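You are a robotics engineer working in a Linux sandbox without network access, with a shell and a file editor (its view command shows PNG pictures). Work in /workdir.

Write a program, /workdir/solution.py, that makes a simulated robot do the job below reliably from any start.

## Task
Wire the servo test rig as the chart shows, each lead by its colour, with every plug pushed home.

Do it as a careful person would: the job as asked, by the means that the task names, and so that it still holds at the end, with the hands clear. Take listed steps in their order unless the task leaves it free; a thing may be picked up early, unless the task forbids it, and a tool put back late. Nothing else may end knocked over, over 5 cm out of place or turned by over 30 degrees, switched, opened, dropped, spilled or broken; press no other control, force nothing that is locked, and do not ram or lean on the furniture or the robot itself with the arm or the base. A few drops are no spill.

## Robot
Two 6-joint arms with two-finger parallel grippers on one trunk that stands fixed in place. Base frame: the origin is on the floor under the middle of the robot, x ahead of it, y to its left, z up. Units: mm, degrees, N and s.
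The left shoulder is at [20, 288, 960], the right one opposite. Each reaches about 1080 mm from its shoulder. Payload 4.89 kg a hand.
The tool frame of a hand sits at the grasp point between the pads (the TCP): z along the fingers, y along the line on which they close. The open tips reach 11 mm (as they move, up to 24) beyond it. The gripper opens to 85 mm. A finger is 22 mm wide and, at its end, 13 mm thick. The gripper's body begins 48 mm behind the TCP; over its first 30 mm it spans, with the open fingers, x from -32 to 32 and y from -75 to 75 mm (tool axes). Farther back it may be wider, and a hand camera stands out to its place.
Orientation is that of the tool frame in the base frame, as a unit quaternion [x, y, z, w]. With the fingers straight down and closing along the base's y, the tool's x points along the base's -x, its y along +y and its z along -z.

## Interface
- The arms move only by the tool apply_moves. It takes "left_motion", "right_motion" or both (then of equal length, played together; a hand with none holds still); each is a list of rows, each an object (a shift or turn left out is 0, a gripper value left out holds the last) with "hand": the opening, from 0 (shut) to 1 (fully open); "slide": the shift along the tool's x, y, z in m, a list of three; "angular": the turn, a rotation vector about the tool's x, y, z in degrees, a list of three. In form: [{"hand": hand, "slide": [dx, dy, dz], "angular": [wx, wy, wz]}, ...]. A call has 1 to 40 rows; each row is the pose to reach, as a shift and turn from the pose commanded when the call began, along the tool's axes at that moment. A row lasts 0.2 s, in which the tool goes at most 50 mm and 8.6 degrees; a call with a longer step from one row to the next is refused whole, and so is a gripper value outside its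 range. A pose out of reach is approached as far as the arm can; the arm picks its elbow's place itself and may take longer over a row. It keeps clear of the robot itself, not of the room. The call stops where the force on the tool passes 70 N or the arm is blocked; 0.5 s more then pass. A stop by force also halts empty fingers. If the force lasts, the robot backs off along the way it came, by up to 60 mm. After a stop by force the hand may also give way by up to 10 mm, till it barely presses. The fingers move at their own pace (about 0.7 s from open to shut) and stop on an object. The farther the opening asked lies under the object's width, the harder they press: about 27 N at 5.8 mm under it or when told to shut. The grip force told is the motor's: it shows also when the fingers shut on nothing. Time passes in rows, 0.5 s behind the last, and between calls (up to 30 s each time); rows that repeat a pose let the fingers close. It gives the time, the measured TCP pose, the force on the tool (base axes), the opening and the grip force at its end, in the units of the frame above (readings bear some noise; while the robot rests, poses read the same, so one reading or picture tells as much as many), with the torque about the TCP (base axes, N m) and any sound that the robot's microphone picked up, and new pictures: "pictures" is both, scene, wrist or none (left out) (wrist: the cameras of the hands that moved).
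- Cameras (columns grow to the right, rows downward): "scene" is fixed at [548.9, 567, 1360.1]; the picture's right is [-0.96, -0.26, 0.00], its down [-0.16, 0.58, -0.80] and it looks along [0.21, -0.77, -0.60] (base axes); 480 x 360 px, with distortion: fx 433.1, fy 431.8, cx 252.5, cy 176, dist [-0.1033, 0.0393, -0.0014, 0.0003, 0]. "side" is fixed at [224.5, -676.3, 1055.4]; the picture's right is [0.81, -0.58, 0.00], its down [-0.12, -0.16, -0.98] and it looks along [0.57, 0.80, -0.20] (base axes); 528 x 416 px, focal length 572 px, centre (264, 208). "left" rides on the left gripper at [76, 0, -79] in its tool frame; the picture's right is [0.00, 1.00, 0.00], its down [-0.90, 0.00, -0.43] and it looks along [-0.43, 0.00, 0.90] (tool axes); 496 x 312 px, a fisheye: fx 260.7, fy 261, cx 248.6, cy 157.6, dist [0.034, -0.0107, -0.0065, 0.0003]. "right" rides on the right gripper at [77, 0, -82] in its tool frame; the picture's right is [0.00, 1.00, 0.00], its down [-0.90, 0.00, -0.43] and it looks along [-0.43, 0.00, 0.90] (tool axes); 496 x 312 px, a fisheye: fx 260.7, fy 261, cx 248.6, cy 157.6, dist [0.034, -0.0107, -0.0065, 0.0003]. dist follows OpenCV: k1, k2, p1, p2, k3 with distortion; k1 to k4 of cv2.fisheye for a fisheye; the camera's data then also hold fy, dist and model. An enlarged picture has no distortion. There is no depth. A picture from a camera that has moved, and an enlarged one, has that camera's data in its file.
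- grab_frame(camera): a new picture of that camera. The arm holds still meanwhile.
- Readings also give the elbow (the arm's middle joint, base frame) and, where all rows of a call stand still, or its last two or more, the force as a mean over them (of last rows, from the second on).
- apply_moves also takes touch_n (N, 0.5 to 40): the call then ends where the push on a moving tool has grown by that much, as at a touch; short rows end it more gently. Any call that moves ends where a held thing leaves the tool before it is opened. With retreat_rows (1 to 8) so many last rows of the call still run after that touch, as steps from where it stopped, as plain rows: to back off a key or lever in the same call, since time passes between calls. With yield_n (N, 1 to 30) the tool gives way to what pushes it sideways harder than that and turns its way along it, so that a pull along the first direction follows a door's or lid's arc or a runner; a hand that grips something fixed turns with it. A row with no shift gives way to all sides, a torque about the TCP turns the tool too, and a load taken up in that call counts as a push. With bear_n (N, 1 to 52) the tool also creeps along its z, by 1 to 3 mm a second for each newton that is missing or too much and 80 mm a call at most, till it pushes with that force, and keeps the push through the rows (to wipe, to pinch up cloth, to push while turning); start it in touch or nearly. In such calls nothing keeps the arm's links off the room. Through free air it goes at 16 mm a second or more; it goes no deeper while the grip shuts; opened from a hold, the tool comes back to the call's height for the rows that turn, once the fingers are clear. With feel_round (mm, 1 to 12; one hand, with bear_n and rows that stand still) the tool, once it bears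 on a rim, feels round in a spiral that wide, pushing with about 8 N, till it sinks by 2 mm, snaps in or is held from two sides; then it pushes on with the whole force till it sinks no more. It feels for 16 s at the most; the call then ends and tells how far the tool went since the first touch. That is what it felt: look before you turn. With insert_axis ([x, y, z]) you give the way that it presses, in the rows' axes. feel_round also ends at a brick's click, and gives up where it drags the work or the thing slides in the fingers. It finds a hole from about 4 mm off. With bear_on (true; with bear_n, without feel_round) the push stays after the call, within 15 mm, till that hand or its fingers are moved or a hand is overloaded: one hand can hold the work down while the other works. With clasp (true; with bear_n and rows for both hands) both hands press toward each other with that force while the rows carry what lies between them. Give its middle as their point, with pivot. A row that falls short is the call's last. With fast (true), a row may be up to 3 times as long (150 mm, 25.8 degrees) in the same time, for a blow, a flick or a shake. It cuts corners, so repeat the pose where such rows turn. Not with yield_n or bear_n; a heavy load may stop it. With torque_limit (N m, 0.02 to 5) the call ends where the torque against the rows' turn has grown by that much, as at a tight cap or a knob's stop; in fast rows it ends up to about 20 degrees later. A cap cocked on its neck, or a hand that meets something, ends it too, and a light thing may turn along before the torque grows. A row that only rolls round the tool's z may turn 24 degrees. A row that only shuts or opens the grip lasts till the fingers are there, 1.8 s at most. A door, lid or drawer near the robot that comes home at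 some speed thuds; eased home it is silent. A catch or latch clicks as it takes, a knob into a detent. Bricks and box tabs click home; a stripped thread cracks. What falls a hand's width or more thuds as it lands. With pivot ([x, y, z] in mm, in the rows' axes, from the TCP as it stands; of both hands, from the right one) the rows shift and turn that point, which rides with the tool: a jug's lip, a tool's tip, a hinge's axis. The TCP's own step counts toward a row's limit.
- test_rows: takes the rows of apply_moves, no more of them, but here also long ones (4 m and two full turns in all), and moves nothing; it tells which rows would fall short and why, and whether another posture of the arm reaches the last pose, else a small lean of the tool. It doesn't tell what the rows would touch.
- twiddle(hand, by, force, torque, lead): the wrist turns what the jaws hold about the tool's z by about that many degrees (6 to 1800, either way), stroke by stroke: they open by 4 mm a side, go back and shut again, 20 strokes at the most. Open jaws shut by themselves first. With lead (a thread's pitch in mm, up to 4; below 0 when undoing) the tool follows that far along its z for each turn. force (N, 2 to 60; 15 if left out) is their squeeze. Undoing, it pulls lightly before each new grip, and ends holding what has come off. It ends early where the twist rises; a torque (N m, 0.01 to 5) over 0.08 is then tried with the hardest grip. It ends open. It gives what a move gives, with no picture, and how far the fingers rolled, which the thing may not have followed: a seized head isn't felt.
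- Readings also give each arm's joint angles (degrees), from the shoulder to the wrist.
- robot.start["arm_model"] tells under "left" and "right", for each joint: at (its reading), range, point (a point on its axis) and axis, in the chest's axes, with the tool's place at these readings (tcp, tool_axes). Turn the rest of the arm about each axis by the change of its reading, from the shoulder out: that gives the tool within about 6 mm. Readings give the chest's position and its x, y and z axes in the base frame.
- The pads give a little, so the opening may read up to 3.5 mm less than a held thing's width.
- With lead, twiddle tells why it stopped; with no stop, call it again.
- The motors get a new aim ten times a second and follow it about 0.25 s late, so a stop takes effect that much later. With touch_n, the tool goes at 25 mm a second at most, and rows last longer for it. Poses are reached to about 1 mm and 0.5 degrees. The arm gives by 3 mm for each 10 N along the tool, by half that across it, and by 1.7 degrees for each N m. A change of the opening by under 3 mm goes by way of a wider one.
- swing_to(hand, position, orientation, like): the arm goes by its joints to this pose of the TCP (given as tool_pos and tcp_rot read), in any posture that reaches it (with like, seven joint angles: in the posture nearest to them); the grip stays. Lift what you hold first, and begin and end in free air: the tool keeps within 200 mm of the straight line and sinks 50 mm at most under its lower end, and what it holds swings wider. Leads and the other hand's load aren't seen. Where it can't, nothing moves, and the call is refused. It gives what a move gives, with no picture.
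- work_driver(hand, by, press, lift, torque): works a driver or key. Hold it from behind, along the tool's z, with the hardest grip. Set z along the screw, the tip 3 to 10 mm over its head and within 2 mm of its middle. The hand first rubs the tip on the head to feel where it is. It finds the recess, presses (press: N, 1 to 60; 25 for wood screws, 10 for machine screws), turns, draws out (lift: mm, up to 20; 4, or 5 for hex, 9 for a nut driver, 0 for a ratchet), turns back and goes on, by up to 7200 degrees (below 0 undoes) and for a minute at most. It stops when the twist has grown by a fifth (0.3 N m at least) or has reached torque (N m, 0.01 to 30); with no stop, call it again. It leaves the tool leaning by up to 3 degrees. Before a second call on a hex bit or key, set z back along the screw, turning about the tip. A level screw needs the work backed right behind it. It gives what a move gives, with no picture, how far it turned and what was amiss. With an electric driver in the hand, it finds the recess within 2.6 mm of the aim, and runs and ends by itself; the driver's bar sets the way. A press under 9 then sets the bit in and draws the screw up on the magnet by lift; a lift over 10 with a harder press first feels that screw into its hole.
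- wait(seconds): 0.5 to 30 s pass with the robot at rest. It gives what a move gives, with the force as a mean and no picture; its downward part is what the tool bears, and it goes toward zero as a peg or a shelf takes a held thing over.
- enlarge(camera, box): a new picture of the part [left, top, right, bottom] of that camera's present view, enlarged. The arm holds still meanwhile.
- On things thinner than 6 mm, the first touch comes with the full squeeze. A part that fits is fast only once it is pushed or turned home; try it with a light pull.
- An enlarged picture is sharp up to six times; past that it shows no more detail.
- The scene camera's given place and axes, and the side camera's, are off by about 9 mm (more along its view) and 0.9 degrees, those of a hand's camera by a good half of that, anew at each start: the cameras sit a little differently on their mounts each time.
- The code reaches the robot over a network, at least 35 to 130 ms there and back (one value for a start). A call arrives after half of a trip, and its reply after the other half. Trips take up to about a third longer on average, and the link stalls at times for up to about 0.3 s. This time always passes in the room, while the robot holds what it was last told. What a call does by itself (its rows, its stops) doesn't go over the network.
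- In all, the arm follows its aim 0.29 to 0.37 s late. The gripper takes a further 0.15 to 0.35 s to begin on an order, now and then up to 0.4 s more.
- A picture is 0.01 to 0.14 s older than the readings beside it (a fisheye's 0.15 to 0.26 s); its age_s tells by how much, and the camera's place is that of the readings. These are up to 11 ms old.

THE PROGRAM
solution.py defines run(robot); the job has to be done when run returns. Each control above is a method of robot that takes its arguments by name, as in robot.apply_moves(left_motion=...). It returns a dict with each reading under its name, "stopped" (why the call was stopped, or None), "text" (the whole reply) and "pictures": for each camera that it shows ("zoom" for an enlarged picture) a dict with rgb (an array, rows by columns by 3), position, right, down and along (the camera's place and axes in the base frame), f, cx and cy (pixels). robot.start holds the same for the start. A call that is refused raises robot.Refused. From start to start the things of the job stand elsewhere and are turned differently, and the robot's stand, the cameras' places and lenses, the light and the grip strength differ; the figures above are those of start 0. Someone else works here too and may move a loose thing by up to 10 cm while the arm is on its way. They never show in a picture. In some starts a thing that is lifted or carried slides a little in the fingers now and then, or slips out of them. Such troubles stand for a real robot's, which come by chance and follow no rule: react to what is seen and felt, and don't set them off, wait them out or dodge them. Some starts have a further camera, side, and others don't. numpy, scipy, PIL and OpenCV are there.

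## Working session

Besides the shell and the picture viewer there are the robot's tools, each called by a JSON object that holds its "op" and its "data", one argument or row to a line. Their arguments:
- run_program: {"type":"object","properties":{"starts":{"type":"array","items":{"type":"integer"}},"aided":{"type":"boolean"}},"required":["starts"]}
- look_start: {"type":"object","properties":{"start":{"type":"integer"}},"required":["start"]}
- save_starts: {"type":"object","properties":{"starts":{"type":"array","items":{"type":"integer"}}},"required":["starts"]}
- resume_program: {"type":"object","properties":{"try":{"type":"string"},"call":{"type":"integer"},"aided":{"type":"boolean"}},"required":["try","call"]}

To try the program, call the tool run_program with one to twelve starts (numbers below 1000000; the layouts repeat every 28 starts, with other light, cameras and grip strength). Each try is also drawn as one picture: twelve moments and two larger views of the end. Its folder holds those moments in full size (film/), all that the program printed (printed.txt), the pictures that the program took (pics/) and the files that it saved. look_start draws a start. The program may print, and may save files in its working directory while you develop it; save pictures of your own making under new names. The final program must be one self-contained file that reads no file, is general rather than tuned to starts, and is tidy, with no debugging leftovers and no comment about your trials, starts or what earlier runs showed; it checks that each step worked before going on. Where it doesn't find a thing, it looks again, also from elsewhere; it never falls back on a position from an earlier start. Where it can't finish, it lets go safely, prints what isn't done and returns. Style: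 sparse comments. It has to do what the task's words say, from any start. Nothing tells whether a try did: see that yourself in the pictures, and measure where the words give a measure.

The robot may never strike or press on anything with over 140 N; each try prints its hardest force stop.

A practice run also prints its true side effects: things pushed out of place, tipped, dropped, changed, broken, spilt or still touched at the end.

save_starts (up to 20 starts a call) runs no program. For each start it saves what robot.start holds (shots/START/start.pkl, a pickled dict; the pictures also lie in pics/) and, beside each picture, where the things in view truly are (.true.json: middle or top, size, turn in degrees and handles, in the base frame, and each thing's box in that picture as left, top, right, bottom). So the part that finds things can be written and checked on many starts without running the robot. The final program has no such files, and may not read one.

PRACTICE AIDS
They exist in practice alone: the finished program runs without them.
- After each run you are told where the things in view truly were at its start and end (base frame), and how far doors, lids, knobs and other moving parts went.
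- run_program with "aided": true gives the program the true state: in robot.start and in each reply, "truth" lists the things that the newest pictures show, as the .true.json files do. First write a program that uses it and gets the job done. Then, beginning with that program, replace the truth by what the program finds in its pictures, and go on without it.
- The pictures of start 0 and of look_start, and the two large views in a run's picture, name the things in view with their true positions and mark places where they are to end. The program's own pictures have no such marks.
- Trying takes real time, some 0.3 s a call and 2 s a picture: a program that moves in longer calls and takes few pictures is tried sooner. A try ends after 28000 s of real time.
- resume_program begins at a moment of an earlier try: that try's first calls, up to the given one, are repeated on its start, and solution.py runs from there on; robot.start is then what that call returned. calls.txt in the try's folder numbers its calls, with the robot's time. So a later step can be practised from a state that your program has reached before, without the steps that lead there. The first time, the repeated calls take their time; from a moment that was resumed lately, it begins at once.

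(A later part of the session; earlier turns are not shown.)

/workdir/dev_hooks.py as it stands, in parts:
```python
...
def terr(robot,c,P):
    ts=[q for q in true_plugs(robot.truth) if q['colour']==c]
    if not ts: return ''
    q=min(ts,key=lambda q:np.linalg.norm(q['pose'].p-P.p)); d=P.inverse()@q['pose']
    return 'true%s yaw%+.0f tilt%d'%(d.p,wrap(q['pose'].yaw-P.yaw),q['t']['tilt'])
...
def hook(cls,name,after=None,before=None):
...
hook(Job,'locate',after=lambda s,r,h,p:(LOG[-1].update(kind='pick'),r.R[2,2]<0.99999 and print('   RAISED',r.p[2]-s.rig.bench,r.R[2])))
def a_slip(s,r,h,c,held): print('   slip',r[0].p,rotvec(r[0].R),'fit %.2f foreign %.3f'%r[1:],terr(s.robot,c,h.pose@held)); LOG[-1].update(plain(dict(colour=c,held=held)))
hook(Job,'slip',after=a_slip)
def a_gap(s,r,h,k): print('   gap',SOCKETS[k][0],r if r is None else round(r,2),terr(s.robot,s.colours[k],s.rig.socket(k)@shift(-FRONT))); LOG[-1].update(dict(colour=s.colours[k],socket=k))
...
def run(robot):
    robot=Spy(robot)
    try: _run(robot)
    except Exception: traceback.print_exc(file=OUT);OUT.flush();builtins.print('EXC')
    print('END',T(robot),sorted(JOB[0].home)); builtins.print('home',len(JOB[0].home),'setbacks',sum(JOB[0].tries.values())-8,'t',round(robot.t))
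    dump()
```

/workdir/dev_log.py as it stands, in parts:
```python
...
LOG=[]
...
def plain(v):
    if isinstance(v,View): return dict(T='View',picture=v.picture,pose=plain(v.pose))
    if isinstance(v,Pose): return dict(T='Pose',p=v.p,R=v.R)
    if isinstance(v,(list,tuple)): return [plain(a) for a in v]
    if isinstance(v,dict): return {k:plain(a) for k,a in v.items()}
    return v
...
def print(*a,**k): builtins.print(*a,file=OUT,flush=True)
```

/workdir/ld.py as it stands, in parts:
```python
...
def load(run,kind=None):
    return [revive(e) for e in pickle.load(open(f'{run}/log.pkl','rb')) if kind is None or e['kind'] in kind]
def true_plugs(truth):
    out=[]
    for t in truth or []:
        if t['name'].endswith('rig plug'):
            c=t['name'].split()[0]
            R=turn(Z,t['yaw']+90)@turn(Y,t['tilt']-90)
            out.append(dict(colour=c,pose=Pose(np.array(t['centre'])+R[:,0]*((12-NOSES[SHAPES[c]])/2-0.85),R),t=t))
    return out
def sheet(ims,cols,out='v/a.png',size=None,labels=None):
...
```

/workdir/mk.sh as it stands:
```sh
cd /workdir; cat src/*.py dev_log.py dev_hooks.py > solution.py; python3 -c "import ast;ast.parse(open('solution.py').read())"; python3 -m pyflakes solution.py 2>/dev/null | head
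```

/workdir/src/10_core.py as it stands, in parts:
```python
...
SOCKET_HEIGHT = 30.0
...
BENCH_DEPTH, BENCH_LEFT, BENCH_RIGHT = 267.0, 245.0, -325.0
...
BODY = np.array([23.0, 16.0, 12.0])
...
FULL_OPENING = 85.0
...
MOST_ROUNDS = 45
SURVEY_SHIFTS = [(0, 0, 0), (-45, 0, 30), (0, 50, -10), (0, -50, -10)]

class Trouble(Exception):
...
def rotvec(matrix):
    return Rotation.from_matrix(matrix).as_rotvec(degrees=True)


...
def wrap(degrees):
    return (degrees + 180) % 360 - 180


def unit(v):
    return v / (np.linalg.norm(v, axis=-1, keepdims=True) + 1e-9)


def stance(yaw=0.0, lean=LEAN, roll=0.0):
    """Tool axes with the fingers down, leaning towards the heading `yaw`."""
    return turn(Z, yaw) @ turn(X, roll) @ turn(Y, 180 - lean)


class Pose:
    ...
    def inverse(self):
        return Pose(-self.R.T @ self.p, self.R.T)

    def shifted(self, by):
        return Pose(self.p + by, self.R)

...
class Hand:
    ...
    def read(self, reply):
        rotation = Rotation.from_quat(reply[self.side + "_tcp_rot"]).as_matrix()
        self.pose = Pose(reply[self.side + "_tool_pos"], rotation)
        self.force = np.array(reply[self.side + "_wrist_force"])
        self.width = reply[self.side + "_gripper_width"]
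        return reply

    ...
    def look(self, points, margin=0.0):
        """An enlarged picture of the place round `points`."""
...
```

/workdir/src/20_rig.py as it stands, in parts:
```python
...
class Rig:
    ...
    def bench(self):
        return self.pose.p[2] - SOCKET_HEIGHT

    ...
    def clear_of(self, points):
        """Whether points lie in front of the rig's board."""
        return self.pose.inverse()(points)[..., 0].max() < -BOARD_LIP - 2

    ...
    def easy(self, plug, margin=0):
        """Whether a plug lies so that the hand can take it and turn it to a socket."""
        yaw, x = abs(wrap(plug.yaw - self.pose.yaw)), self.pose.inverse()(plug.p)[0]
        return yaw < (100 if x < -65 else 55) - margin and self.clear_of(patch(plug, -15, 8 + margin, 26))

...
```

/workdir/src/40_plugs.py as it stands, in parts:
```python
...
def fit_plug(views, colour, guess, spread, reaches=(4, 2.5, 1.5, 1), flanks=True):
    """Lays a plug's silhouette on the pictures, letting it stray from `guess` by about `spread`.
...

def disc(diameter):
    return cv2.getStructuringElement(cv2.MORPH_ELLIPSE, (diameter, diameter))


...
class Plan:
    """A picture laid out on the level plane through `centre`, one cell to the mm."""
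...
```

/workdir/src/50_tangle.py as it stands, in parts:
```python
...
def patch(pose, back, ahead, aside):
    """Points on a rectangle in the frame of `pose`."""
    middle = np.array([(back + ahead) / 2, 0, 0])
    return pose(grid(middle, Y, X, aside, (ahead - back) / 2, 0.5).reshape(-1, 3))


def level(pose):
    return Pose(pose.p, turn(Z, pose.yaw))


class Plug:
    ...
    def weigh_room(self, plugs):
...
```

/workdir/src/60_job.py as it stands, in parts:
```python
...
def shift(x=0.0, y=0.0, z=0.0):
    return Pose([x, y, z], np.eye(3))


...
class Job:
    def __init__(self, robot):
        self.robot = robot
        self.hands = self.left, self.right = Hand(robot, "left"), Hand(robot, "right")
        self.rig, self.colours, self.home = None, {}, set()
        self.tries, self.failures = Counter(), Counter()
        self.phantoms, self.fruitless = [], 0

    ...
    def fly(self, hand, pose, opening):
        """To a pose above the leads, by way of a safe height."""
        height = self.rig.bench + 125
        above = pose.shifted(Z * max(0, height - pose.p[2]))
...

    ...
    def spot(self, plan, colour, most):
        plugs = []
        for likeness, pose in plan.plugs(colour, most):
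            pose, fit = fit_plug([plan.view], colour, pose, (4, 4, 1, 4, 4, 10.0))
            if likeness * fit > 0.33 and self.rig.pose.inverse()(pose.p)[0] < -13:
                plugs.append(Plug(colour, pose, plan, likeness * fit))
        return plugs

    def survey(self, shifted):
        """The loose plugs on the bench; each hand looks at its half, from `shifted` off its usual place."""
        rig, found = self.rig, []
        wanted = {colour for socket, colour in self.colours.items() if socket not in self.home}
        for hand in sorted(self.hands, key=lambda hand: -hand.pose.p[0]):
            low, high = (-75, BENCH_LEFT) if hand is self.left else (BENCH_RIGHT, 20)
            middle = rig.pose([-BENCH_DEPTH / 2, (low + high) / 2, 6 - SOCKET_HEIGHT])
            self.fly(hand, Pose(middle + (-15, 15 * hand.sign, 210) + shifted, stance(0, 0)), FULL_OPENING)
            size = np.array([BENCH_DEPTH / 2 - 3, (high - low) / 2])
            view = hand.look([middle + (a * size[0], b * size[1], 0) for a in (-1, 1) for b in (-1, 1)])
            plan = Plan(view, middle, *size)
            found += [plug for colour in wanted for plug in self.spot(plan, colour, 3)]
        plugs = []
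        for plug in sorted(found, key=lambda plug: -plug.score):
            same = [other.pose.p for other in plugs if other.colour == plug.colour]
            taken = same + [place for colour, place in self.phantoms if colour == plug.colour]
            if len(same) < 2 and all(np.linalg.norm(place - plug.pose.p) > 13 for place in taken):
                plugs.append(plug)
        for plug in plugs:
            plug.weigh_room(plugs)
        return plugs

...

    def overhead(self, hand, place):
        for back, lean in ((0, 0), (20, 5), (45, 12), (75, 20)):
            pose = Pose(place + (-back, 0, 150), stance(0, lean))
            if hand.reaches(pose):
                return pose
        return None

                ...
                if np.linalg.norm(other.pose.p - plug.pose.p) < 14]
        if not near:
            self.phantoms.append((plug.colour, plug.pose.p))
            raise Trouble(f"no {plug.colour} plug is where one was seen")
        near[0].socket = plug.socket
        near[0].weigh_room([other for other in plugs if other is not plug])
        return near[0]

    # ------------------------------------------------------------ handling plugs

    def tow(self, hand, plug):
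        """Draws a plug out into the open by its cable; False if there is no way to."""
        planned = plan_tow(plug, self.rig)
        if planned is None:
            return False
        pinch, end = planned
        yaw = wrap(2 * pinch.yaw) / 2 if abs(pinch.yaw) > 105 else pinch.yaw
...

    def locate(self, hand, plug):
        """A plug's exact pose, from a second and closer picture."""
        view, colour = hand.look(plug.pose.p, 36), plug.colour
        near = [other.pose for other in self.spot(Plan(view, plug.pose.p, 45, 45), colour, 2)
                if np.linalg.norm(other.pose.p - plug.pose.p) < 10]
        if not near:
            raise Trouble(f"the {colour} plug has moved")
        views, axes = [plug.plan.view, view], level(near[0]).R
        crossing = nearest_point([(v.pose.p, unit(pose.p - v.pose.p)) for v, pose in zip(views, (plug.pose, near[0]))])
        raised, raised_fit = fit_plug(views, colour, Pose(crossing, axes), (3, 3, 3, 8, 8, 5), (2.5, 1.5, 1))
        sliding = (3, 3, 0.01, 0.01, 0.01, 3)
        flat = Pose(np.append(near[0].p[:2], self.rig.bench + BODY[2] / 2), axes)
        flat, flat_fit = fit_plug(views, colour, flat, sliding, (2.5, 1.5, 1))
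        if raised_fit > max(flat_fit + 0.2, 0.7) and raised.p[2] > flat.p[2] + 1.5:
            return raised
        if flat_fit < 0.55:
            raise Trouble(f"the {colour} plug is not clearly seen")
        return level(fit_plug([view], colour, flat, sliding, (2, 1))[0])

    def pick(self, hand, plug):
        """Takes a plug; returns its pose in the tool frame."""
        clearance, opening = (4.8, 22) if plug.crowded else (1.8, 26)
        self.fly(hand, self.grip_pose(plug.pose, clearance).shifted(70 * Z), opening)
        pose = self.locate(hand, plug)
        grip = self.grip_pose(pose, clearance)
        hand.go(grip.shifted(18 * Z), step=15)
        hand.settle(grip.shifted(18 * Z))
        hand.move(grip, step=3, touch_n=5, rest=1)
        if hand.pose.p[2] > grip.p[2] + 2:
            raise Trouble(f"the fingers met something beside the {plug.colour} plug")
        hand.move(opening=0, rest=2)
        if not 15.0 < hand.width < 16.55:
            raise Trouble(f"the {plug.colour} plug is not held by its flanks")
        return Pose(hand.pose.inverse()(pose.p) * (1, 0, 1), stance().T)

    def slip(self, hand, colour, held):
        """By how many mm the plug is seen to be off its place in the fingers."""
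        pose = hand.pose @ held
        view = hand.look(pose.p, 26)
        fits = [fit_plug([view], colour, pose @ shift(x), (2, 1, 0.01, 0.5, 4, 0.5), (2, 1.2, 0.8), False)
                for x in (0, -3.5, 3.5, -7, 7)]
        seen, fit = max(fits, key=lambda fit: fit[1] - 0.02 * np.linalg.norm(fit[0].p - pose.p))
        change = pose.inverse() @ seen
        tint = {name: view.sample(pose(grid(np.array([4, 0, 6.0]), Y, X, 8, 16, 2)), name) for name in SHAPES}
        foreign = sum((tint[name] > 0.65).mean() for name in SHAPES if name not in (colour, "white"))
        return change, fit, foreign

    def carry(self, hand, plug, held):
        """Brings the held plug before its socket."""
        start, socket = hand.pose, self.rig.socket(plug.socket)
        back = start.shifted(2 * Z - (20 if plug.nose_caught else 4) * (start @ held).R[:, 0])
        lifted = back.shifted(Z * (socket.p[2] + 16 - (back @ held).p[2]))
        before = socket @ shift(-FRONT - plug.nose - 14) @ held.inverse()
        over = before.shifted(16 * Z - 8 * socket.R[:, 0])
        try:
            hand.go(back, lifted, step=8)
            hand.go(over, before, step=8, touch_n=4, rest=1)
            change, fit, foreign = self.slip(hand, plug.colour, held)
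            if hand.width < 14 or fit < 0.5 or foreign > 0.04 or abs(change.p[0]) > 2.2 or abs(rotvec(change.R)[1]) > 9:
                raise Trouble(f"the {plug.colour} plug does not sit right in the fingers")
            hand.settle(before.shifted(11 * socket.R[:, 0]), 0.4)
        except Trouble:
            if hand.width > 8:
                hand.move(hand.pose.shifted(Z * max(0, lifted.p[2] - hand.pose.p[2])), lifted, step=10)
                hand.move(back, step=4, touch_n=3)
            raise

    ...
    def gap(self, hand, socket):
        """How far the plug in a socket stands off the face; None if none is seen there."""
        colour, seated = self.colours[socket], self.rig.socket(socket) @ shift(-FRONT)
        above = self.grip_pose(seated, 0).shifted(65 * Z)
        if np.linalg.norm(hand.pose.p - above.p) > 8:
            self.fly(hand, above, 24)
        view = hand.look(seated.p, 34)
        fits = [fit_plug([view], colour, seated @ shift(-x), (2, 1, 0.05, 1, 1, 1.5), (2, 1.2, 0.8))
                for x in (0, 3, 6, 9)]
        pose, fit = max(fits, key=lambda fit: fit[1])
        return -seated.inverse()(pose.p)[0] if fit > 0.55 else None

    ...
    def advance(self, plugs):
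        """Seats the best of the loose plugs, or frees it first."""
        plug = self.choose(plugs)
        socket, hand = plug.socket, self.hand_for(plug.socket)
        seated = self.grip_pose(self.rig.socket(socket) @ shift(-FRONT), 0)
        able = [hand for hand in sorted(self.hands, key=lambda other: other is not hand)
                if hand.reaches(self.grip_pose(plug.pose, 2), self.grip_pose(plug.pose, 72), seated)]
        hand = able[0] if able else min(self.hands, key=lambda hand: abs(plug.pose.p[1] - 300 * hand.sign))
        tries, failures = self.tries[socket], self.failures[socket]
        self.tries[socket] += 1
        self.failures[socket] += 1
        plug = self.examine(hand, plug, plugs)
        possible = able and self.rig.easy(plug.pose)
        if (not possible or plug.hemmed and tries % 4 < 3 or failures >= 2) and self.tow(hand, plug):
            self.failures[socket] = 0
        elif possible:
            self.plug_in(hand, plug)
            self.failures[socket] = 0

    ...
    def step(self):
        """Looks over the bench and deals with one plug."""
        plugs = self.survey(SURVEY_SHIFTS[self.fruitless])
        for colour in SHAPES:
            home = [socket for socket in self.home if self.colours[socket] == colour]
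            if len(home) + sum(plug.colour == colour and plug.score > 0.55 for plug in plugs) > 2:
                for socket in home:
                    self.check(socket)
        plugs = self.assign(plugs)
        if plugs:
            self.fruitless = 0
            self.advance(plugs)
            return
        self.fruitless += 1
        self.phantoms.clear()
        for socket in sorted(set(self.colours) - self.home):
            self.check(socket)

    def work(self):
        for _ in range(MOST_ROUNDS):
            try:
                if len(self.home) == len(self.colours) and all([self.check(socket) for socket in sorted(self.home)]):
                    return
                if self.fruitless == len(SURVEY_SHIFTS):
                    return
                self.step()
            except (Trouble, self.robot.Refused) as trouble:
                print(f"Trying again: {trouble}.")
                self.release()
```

View /workdir/v/a.png

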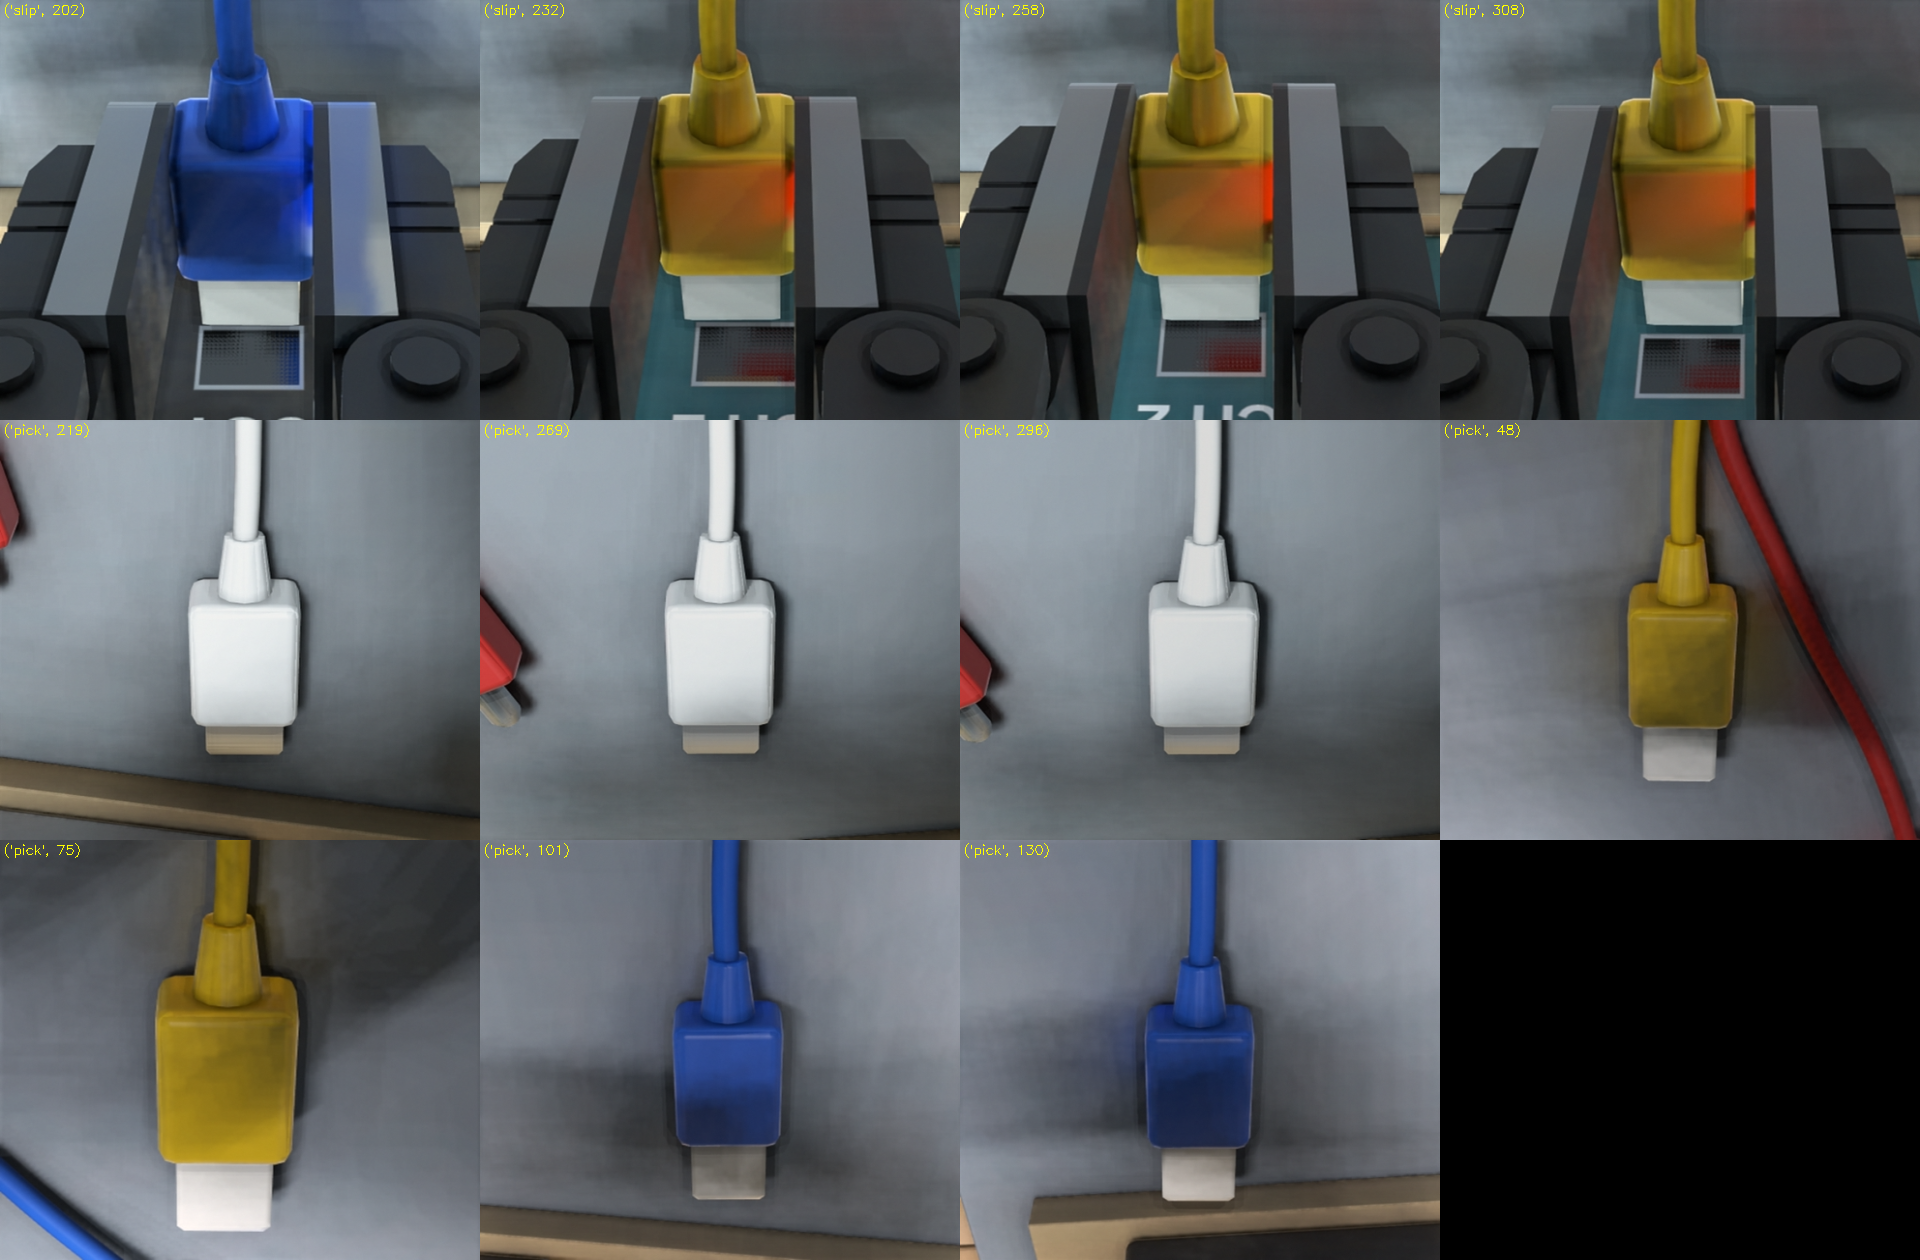

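```bash
cd /workdir && grep -vE "gap|slip|heard: snap|push_home|pick held" runs/017_start27/out.txt | cut -c1-170 | sed -n '120,200p'
cat > e8.py <<'E'
exec(open('ld.py').read())
import sys
from multiprocessing import Pool
def best_fit(views,colour,guesses,spread,reaches):
    return max((fit_plug(views,colour,g,spread,reaches) for g in guesses),key=lambda f:f[1])
def job(run):
    L=load(run); out=[]; ex=None
    for e in L:
        if e['kind']=='examine' and 'colour' in e: ex=e
        if e['kind'] in('pick','locate'):
            c=ex['colour']; view=e['view']; bench=e['rig'].p[2]-30
            views=[ex['view'],view]; P=ex['pose']
            down=unit(P.p-views[0].pose.p)
            at=lambda h: Pose(P.p+down*(bench+6+h-P.p[2])/down[2],level(P).R)
            sl=(3,3,.01,.01,.01,3)
            fl,ffit=best_fit(views,c,[at(0)@shift(x) for x in (0,-3,3)],sl,(2.5,1.5,1))
            pose,fit=best_fit(views,c,[at(h) for h in (3,7,12)],(3,3,3,8,8,5),(2.5,1.5,1))
            fin,f1=fit_plug([view],c,fl,sl,(2,1))
            q=min([q for q in true_plugs(e['truth']) if q['colour']==c],key=lambda q:np.linalg.norm(q['pose'].p-pose.p))
            d=fin.inverse()@q['pose']
            out.append((run[5:],e['n'],c,pose.p[2]-bench,np.degrees(np.arcsin(pose.R[2,0])),fit,ffit,f1,d.p[0],d.p[1],wrap(d.yaw),q['t']['centre'][2]-742,q['t']['tilt']-90))
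    return out
runs=[r for a in sys.argv[1:] for r in sorted(glob.glob(f'runs/{a}_*'))]
with Pool(2) as p: R=sum(p.map(job,runs),[])
for r in R:
    if r[6]<0.85 or abs(r[8])>1.8 or abs(r[9])>1.8 or abs(r[10])>2 or r[11]!=6: print('%s %d %s z%.1f pitch%.1f fit%.2f flat%.2f one%.2f err %.1f %.1f %.1f| true z%d pitch%d'%r)
A=np.array([r[3:11] for r in R]); print(len(R)); np.set_printoptions(precision=2); print(np.percentile(A,[0,5,50,95,100],axis=0))
E
time OMP_NUM_THREADS=1 python3 e8.py 013 014 017
```

```text
survey [789 t=1435] y(-168,-62|78 s0.83)
  examine [795 t=1442] right y(-168,-62|78 s0.84) -> CH 2 true[-0.3  0.3 -0.5] yaw+0 tilt90
     pick [803 t=1457] [-170.3  -70.1   -2.4] F[-0.1  0.6 -0.7] w16.0  
Trying again: the yellow plug does not sit right in the fingers.
survey [816 t=1489] y(-169,-63|80 s0.82)
  examine [822 t=1496] right y(-170,-64|80 s0.80) -> CH 2 true[-0.3 -0.3 -0.4] yaw+0 tilt90
     pick [830 t=1511] [-170.8  -72.    -1.3] F[-1.   0.4  0. ] w16.1  
Trying again: the yellow plug does not sit right in the fingers.
survey [844 t=1543] y(-169,-66|81 s0.81)
  examine [850 t=1550] right y(-170,-66|81 s0.81) -> CH 2 true[-0.6 -0.2 -0.4] yaw+1 tilt90
   plan_tow pinch [-173.9  -92.5  -23.6] 84 end [-182.7 -110.4  -23.6] 73
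     tow [854 t=1562] [-173.2  -93.4   -5.7] F[-1.1  0.6  0.8] w14.5 stopped in row 11 (right hand): the force on the tool changed by as mu 
     tow [855 t=1564] [-173.3  -93.4   -5.8] F[ 0.4 -0.1  0.3] w6.9  
   tow True
survey [865 t=1583] y(-176,-77|87 s0.52 HEM cr)
  examine [872 t=1592] right y(-177,-77|88 s0.91) -> CH 2 true[-0.6 -0.1 -0.5] yaw-0 tilt90
     pick [880 t=1606] [-176.9  -86.9   -2.5] F[ 0.4 -0.2 -0.5] w16.0  
Trying again: the yellow plug does not sit right in the fingers.
survey [892 t=1636] y(-176,-80|88 s0.38 HEM cr)
  examine [898 t=1643] right y(-177,-80|89 s0.87) -> CH 2 true[-0.3 -0.4 -0.4] yaw+1 tilt90
     pick [904 t=1655] [-176.   -88.1   -2.2] F[-0.1 -0.1 -0.5] w15.9  
Trying again: the yellow plug does not sit right in the fingers.
survey [916 t=1686] y(-176,-82|89 s0.68)
  examine [923 t=1695] right y(-177,-82|89 s0.85) -> CH 2 true[-0.8 -0.2 -0.3] yaw+0 tilt90
   plan_tow pinch [-176.7 -108.7  -23.7] 90 end [-183.6 -127.4  -23.7] 80
     tow [928 t=1708] [-176.9 -109.5   -5.6] F[ 0.4 -0.6  0. ] w15.6 stopped in row 10 (right hand): the force on the tool changed by as mu 
     tow [929 t=1710] [-176.9 -109.5   -5.7] F[-0.2  0.1  0.3] w7.1  
   tow True
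survey [939 t=1729] y(-183,-92|95 s0.79)
  examine [946 t=1737] right y(-183,-92|95 s0.85) -> CH 2 true[-0.9  0.3 -0. ] yaw+0 tilt90
     pick [954 t=1752] [-183.3 -102.    -1.3] F[0.  0.7 1. ] w15.9  
Trying again: the yellow plug does not sit right in the fingers.
survey [966 t=1784] y(-184,-95|96 s0.49 HEM cr)
  examine [972 t=1791] right y(-184,-95|97 s0.85) -> CH 2 true[-0.7  0.2  0. ] yaw-0 tilt90
     pick [980 t=1806] [-183.9 -101.9   -1.4] F[ 0.   0.1 -0.9] w16.0  
Trying again: the yellow plug does not sit right in the fingers.
survey [992 t=1837] y(-182,-99|98 s0.84)
  examine [999 t=1846] right y(-182,-99|97 s0.81) -> CH 2 true[-0.7  0.3 -0. ] yaw+0 tilt90
   plan_tow pinch [-178.3 -125.3  -23.9] 100 end [-188.3 -142.6  -23.9] 79
     tow [1004 t=1860] [-179.5 -124.8   -5.1] F[ 0.1 -0.4  0.6] w6.9  
   tow True
survey [1015 t=1881] y(-194,-112|106 s0.76)
  examine [1021 t=1889] right y(-194,-112|105 s0.82) -> CH 2 true[-0.2 -0.2 -0. ] yaw+1 tilt90
   plan_tow pinch [-187. -137.  -24.] 108 end [-194.4 -155.6  -24. ] 88
     tow [1027 t=1903] [-186.8 -135.5   -5.3] F[-0.8 -0.2 -0.8] w6.7  
   tow True
survey [1037 t=1923] y(-202,-127|115 s0.57 HEM cr)
  examine [1043 t=1930] right y(-202,-127|113 s0.84) -> CH 2 true[-0.   0.3  0.6] yaw+2 tilt90
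   plan_tow pinch [-191.5 -150.5  -24.5] 119 end [-201.9 -167.6  -24.5] 88
     tow [1050 t=1944] [-192.3 -150.6   -5.9] F[1.4 0.9 1.9] w7.3  
   tow True
survey [1060 t=1964] 
survey [1068 t=1982] y(-213,-137|123 s0.85)
  examine [1075 t=1990] right y(-213,-138|120 s0.88) -> CH 2 true[0.5 0.8 0.4] yaw+2 tilt90
   plan_tow pinch [-199.2 -160.1  -24.3] 125 end [-230.8 -175.2  -24.3] 60
     tow [1080 t=2002] [-199.9 -159.6   -5.8] F[ 0.  -0.9  0.4] w14.3 stopped in row 10 (right hand): the force on the tool changed by as mu 
     tow [1081 t=2004] [-200.  -159.5   -5.8] F[ 0.  -0.1  0. ] w6.4  
   tow True
survey [1091 t=2024] 
survey [1099 t=2044] y(-241,-148|121 s0.64 HEM cr)
  examine [1105 t=2050] right y(-241,-148|119 s0.89 cr nose) -> CH 2 true[-0.1  0.8  0.5] yaw+2 tilt90
   plan_tow pinch [-228.  -171.1  -24.4] 123 end [-236.6 -240.5  -24.4] 87
     tow [1112 t=2067] [-228.7 -172.3   -5.8] F[-0.5 -1.   3.8] w7.0  
   tow True
survey [1122 t=2089] 
Not done: the yellow lead is not in CH 2.
END [1126 t=2102] [0, 1, 2, 3, 6, 7, 8]
013_start7 107 yellow z7.0 pitch-2.1 fit0.96 flat0.85 one0.99 err 0.4 -0.1 0.1| true z6 pitch0
014_start10 245 red z5.6 pitch-3.8 fit0.61 flat0.59 one0.64 err 0.3 -0.3 -0.7| true z6 pitch0
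014_start15 291 white z6.6 pitch-2.3 fit0.89 flat0.84 one0.99 err -0.8 1.8 0.7| true z6 pitch0
014_start9 83 white z8.5 pitch-1.3 fit0.98 flat0.77 one1.00 err -0.0 -0.0 -0.3| true z6 pitch0
017_start5 133 blue z5.3 pitch3.3 fit0.85 flat0.83 one1.00 err -0.2 -0.3 -0.2| true z6 pitch0
220
[[ 4.25 -7.72  0.61  0.59  0.64 -1.4  -1.29 -0.76]
 [ 5.16 -4.1   0.92  0.88  0.95 -0.92 -0.94 -0.56]
 [ 6.12 -1.13  0.98  0.97  1.    0.12 -0.11 -0.04]
 [ 7.24  3.32  1.    1.    1.    1.1   0.75  0.51]
 [ 8.61  9.34  1.    1.    1.    1.44  1.76  0.73]]
real	1m32.429s
user	2m45.554s
sys	0m4.112s
```

```bash
cd /workdir && python3 -c "
exec(open('ld.py').read())
E=[e for e in load('runs/017_start27',['survey','examine']) if e['side']=='right' and (885<e['n']<900 or 1032<e['n']<1125)]
sheet([e['view'].rgb for e in E],4,size=(480,420),labels=[(e['kind'],e['n']) for e in E])
"
```

```text
(no output)
```

View /workdir/v/a.png

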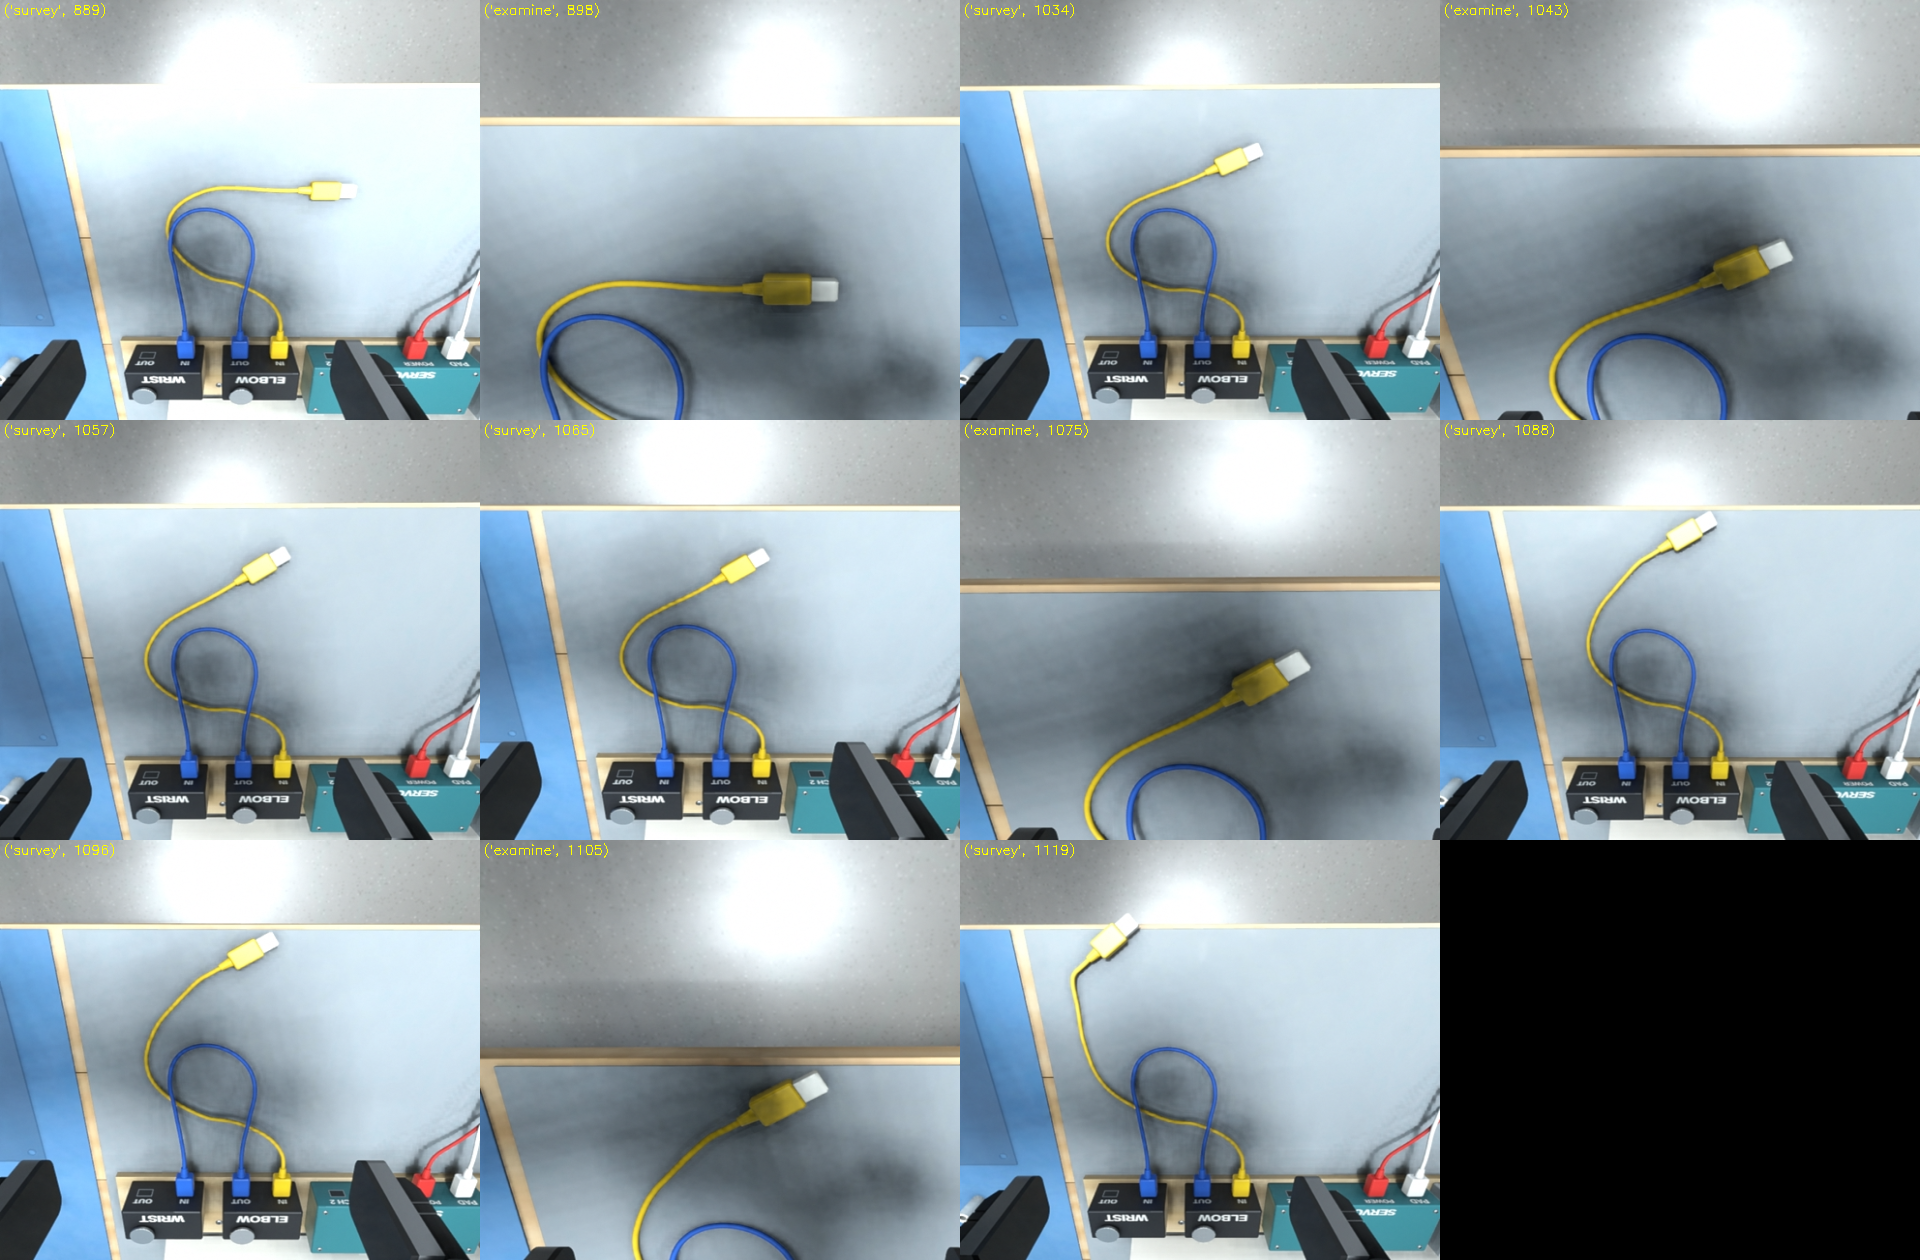

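```bash
cd /workdir && python3 - <<'E'
import re
def sub(f,a,b):
    s=open(f).read(); assert s.count(a)==1,(f,a,s.count(a)); open(f,'w').write(s.replace(a,b))
def between(f,a,b,new):
    s=open(f).read(); i=s.index(a); j=s.index(b,i); open(f,'w').write(s[:i]+new+s[j:])
f='src/10_core.py'
sub(f,"SURVEY_SHIFTS = [(0, 0, 0), (-45, 0, 30), (0, 50, -10), (0, -50, -10)]",
"""# Ways to look over the bench: each hand's half in so many rows and columns, from this offset.
SURVEYS = [(1, (-15, 15, 210)), (1, (-60, 15, 240)), (2, (0, 0, 150)), (2, (-30, 30, 150)), (3, (-10, -20, 130))]""")
f='src/20_rig.py'
sub(f,"return yaw < (100 if x < -65 else 55) - margin and self.clear_of(patch(plug, -15, 8 + margin, 26))",
"""most = np.interp(x, [-130, -65, -55], [150, 100, 55])
        return yaw < most - margin and self.clear_of(patch(plug, -15, 8 + margin, 26))""")
f='src/40_plugs.py'
sub(f,'''def disc(diameter):''','''def best_fit(views, colour, guesses, *settings):
    return max((fit_plug(views, colour, guess, *settings) for guess in guesses), key=lambda fit: fit[1])


def disc(diameter):''')
f='src/60_job.py'
between(f,"    def survey(","        plugs = []\n        for plug in sorted(found",'''    def survey(self, parts, offset):
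        """The loose plugs on the bench."""
        rig, found = self.rig, []
        wanted = {colour for socket, colour in self.colours.items() if socket not in self.home}
        for hand in sorted(self.hands, key=lambda hand: -hand.pose.p[0]):
            low, high = (-75, BENCH_LEFT) if hand is self.left else (BENCH_RIGHT, 20)
            half = np.array([BENCH_DEPTH, high - low]) / 2 / parts
            length, width = half + (25 if parts > 1 else -3)
            for row, column in product(range(1, 2 * parts, 2), repeat=2):
                middle = rig.pose([-row * half[0], low + column * half[1], BODY[2] / 2 - SOCKET_HEIGHT])
                pose = self.overhead(hand, middle + np.multiply(offset, (1, hand.sign, 1)))
                if pose:
                    self.fly(hand, pose, FULL_OPENING)
                    view = hand.look([middle + (a * length, b * width, 0) for a, b in product((-1, 1), repeat=2)])
                    plan = Plan(view, middle, length, width)
                    found += [plug for colour in wanted for plug in self.spot(plan, colour, 3)]
''')
between(f,"    def overhead(","    # ------------------------------------------------------------ handling",'''    def overhead(self, hand, point):
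        """The pose nearest to `point` from which the hand can look down; None if it reaches none."""
        poses = (Pose(point - back * X, stance(0, lean)) for back, lean in ((0, 0), (20, 5), (45, 12), (75, 20)))
        return next((pose for pose in poses if hand.reaches(pose)), None)

    def examine(self, hand, plug, plugs):
        """The same plug, seen from near by and above."""
        middle = np.append((plug.pose.p - 25 * X - 25 * plug.pose.R[:, 0])[:2], self.rig.bench + BODY[2] / 2)
        for offset in ((0, 0, 150), (-25, 25, 150), (20, -25, 140)):
            pose = self.overhead(hand, plug.pose.p + offset)
            if pose is None:
                continue
            self.fly(hand, pose, FULL_OPENING)
            view = hand.look([middle + (a, b, 0) for a in (-85, 85) for b in (-95, 95)])
            for near in self.spot(Plan(view, middle, 110, 120), plug.colour, 2):
                if np.linalg.norm(near.pose.p - plug.pose.p) < 14:
                    near.socket = plug.socket
                    near.weigh_room([other for other in plugs if other is not plug])
                    return near
        self.phantoms.append((plug.colour, plug.pose.p))
        raise Trouble(f"no {plug.colour} plug is where one was seen")

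''')
between(f,"    def locate(","    def pick(",'''    def locate(self, hand, plug):
        """A plug's exact pose, from a second and closer picture."""
        views = [plug.plan.view, hand.look(plug.pose.p, 36)]
        sight = plug.pose.p - views[0].pose.p

        def raised_by(height):
            rise = self.rig.bench + BODY[2] / 2 + height - plug.pose.p[2]
            return level(plug.pose).shifted(sight * rise / sight[2])

        sliding, free, reaches = (3, 3, 0.01, 0.01, 0.01, 3), (3, 3, 3, 8, 8, 5), (2.5, 1.5, 1)
        flat, flat_fit = best_fit(views, plug.colour, [raised_by(0) @ shift(x) for x in (0, -3, 3)], sliding, reaches)
        if flat_fit < 0.8:
            raised, fit = best_fit(views, plug.colour, map(raised_by, (3, 7, 12)), free, reaches)
            if fit > max(flat_fit + 0.22, 0.7) and raised.p[2] > flat.p[2] + 1.5:
                return raised
        if flat_fit < 0.55:
            raise Trouble(f"the {plug.colour} plug is not clearly seen")
        return level(fit_plug(views[1:], plug.colour, flat, sliding, (2, 1))[0])

''')
between(f,"    def slip(","    def carry(",'''    def slip(self, hand, colour, held):
        """How far the plug is seen to be off its place in the fingers; None if it is not seen."""
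        pose = hand.pose @ held
        seen, fit = best_fit([hand.look(pose.p, 26)], colour, [pose @ shift(x) for x in (0, -3.5, 3.5, -7, 7)],
                             (2, 1, 0.01, 0.5, 4, 0.5), (2, 1.2, 0.8), False)
        change = pose.inverse() @ seen
        return abs(change.p[0]) + max(0, abs(rotvec(change.R)[1]) - 4) / 2 if fit > 0.5 else None

''')
sub(f,'''            change, fit, foreign = self.slip(hand, plug.colour, held)
            if hand.width < 14 or fit < 0.5 or foreign > 0.04 or abs(change.p[0]) > 2.2 or abs(rotvec(change.R)[1]) > 9:
                raise Trouble(f"the {plug.colour} plug does not sit right in the fingers")
''','''            if hand.width < 14:
                raise Trouble(f"the {plug.colour} plug has slipped out of the fingers")
            slip = self.slip(hand, plug.colour, held)
            if slip is None or slip > 2.5:
                # A grip that looks off time after time is tried by feel.
                self.doubts[plug.socket] += 1
                if self.doubts[plug.socket] % 3:
                    raise Trouble(f"the {plug.colour} plug does not sit right in the fingers")
''')
sub(f,"self.tries, self.failures = Counter(), Counter()","self.tries, self.failures, self.doubts = Counter(), Counter(), Counter()")
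between(f,"        view = hand.look(seated.p, 34)","        return -seated.inverse()",'''        pose, fit = best_fit([hand.look(seated.p, 34)], colour, [seated @ shift(-x) for x in (0, 3, 6, 9)],
                             (2, 1, 0.05, 1, 1, 1.5), (2, 1.2, 0.8))
''')
sub(f,"self.survey(SURVEY_SHIFTS[self.fruitless])","self.survey(*SURVEYS[self.fruitless])")
sub(f,"len(SURVEY_SHIFTS)","len(SURVEYS)")
sub(f,"failures >= 2)","failures >= 3)")
f='dev_hooks.py'
between(f,"def a_slip","hook(Job,'slip'","def a_slip(s,r,h,c,held): print('   slip',r if r is None else round(r,1),terr(s.robot,c,h.pose@held)); LOG[-1].update(plain(dict(colour=c,held=held)))\n")
E
sh mk.sh; cat > rep.sh <<'E'
cd /workdir; for r in runs/$1_*; do echo "== $r $(tail -1 $r/out.txt) tows $(grep -c 'tow True' $r/out.txt)"; grep -E "Trying|pop|FEEL|RAISED|check|heard: [^s]|Error|Stopped|Not done|tow False" $r/out.txt | cut -c1-150; awk '/ slip /{ if ($2=="None" || $2>2.2) print }' $r/out.txt; done
E
```

```text
(no output)
```

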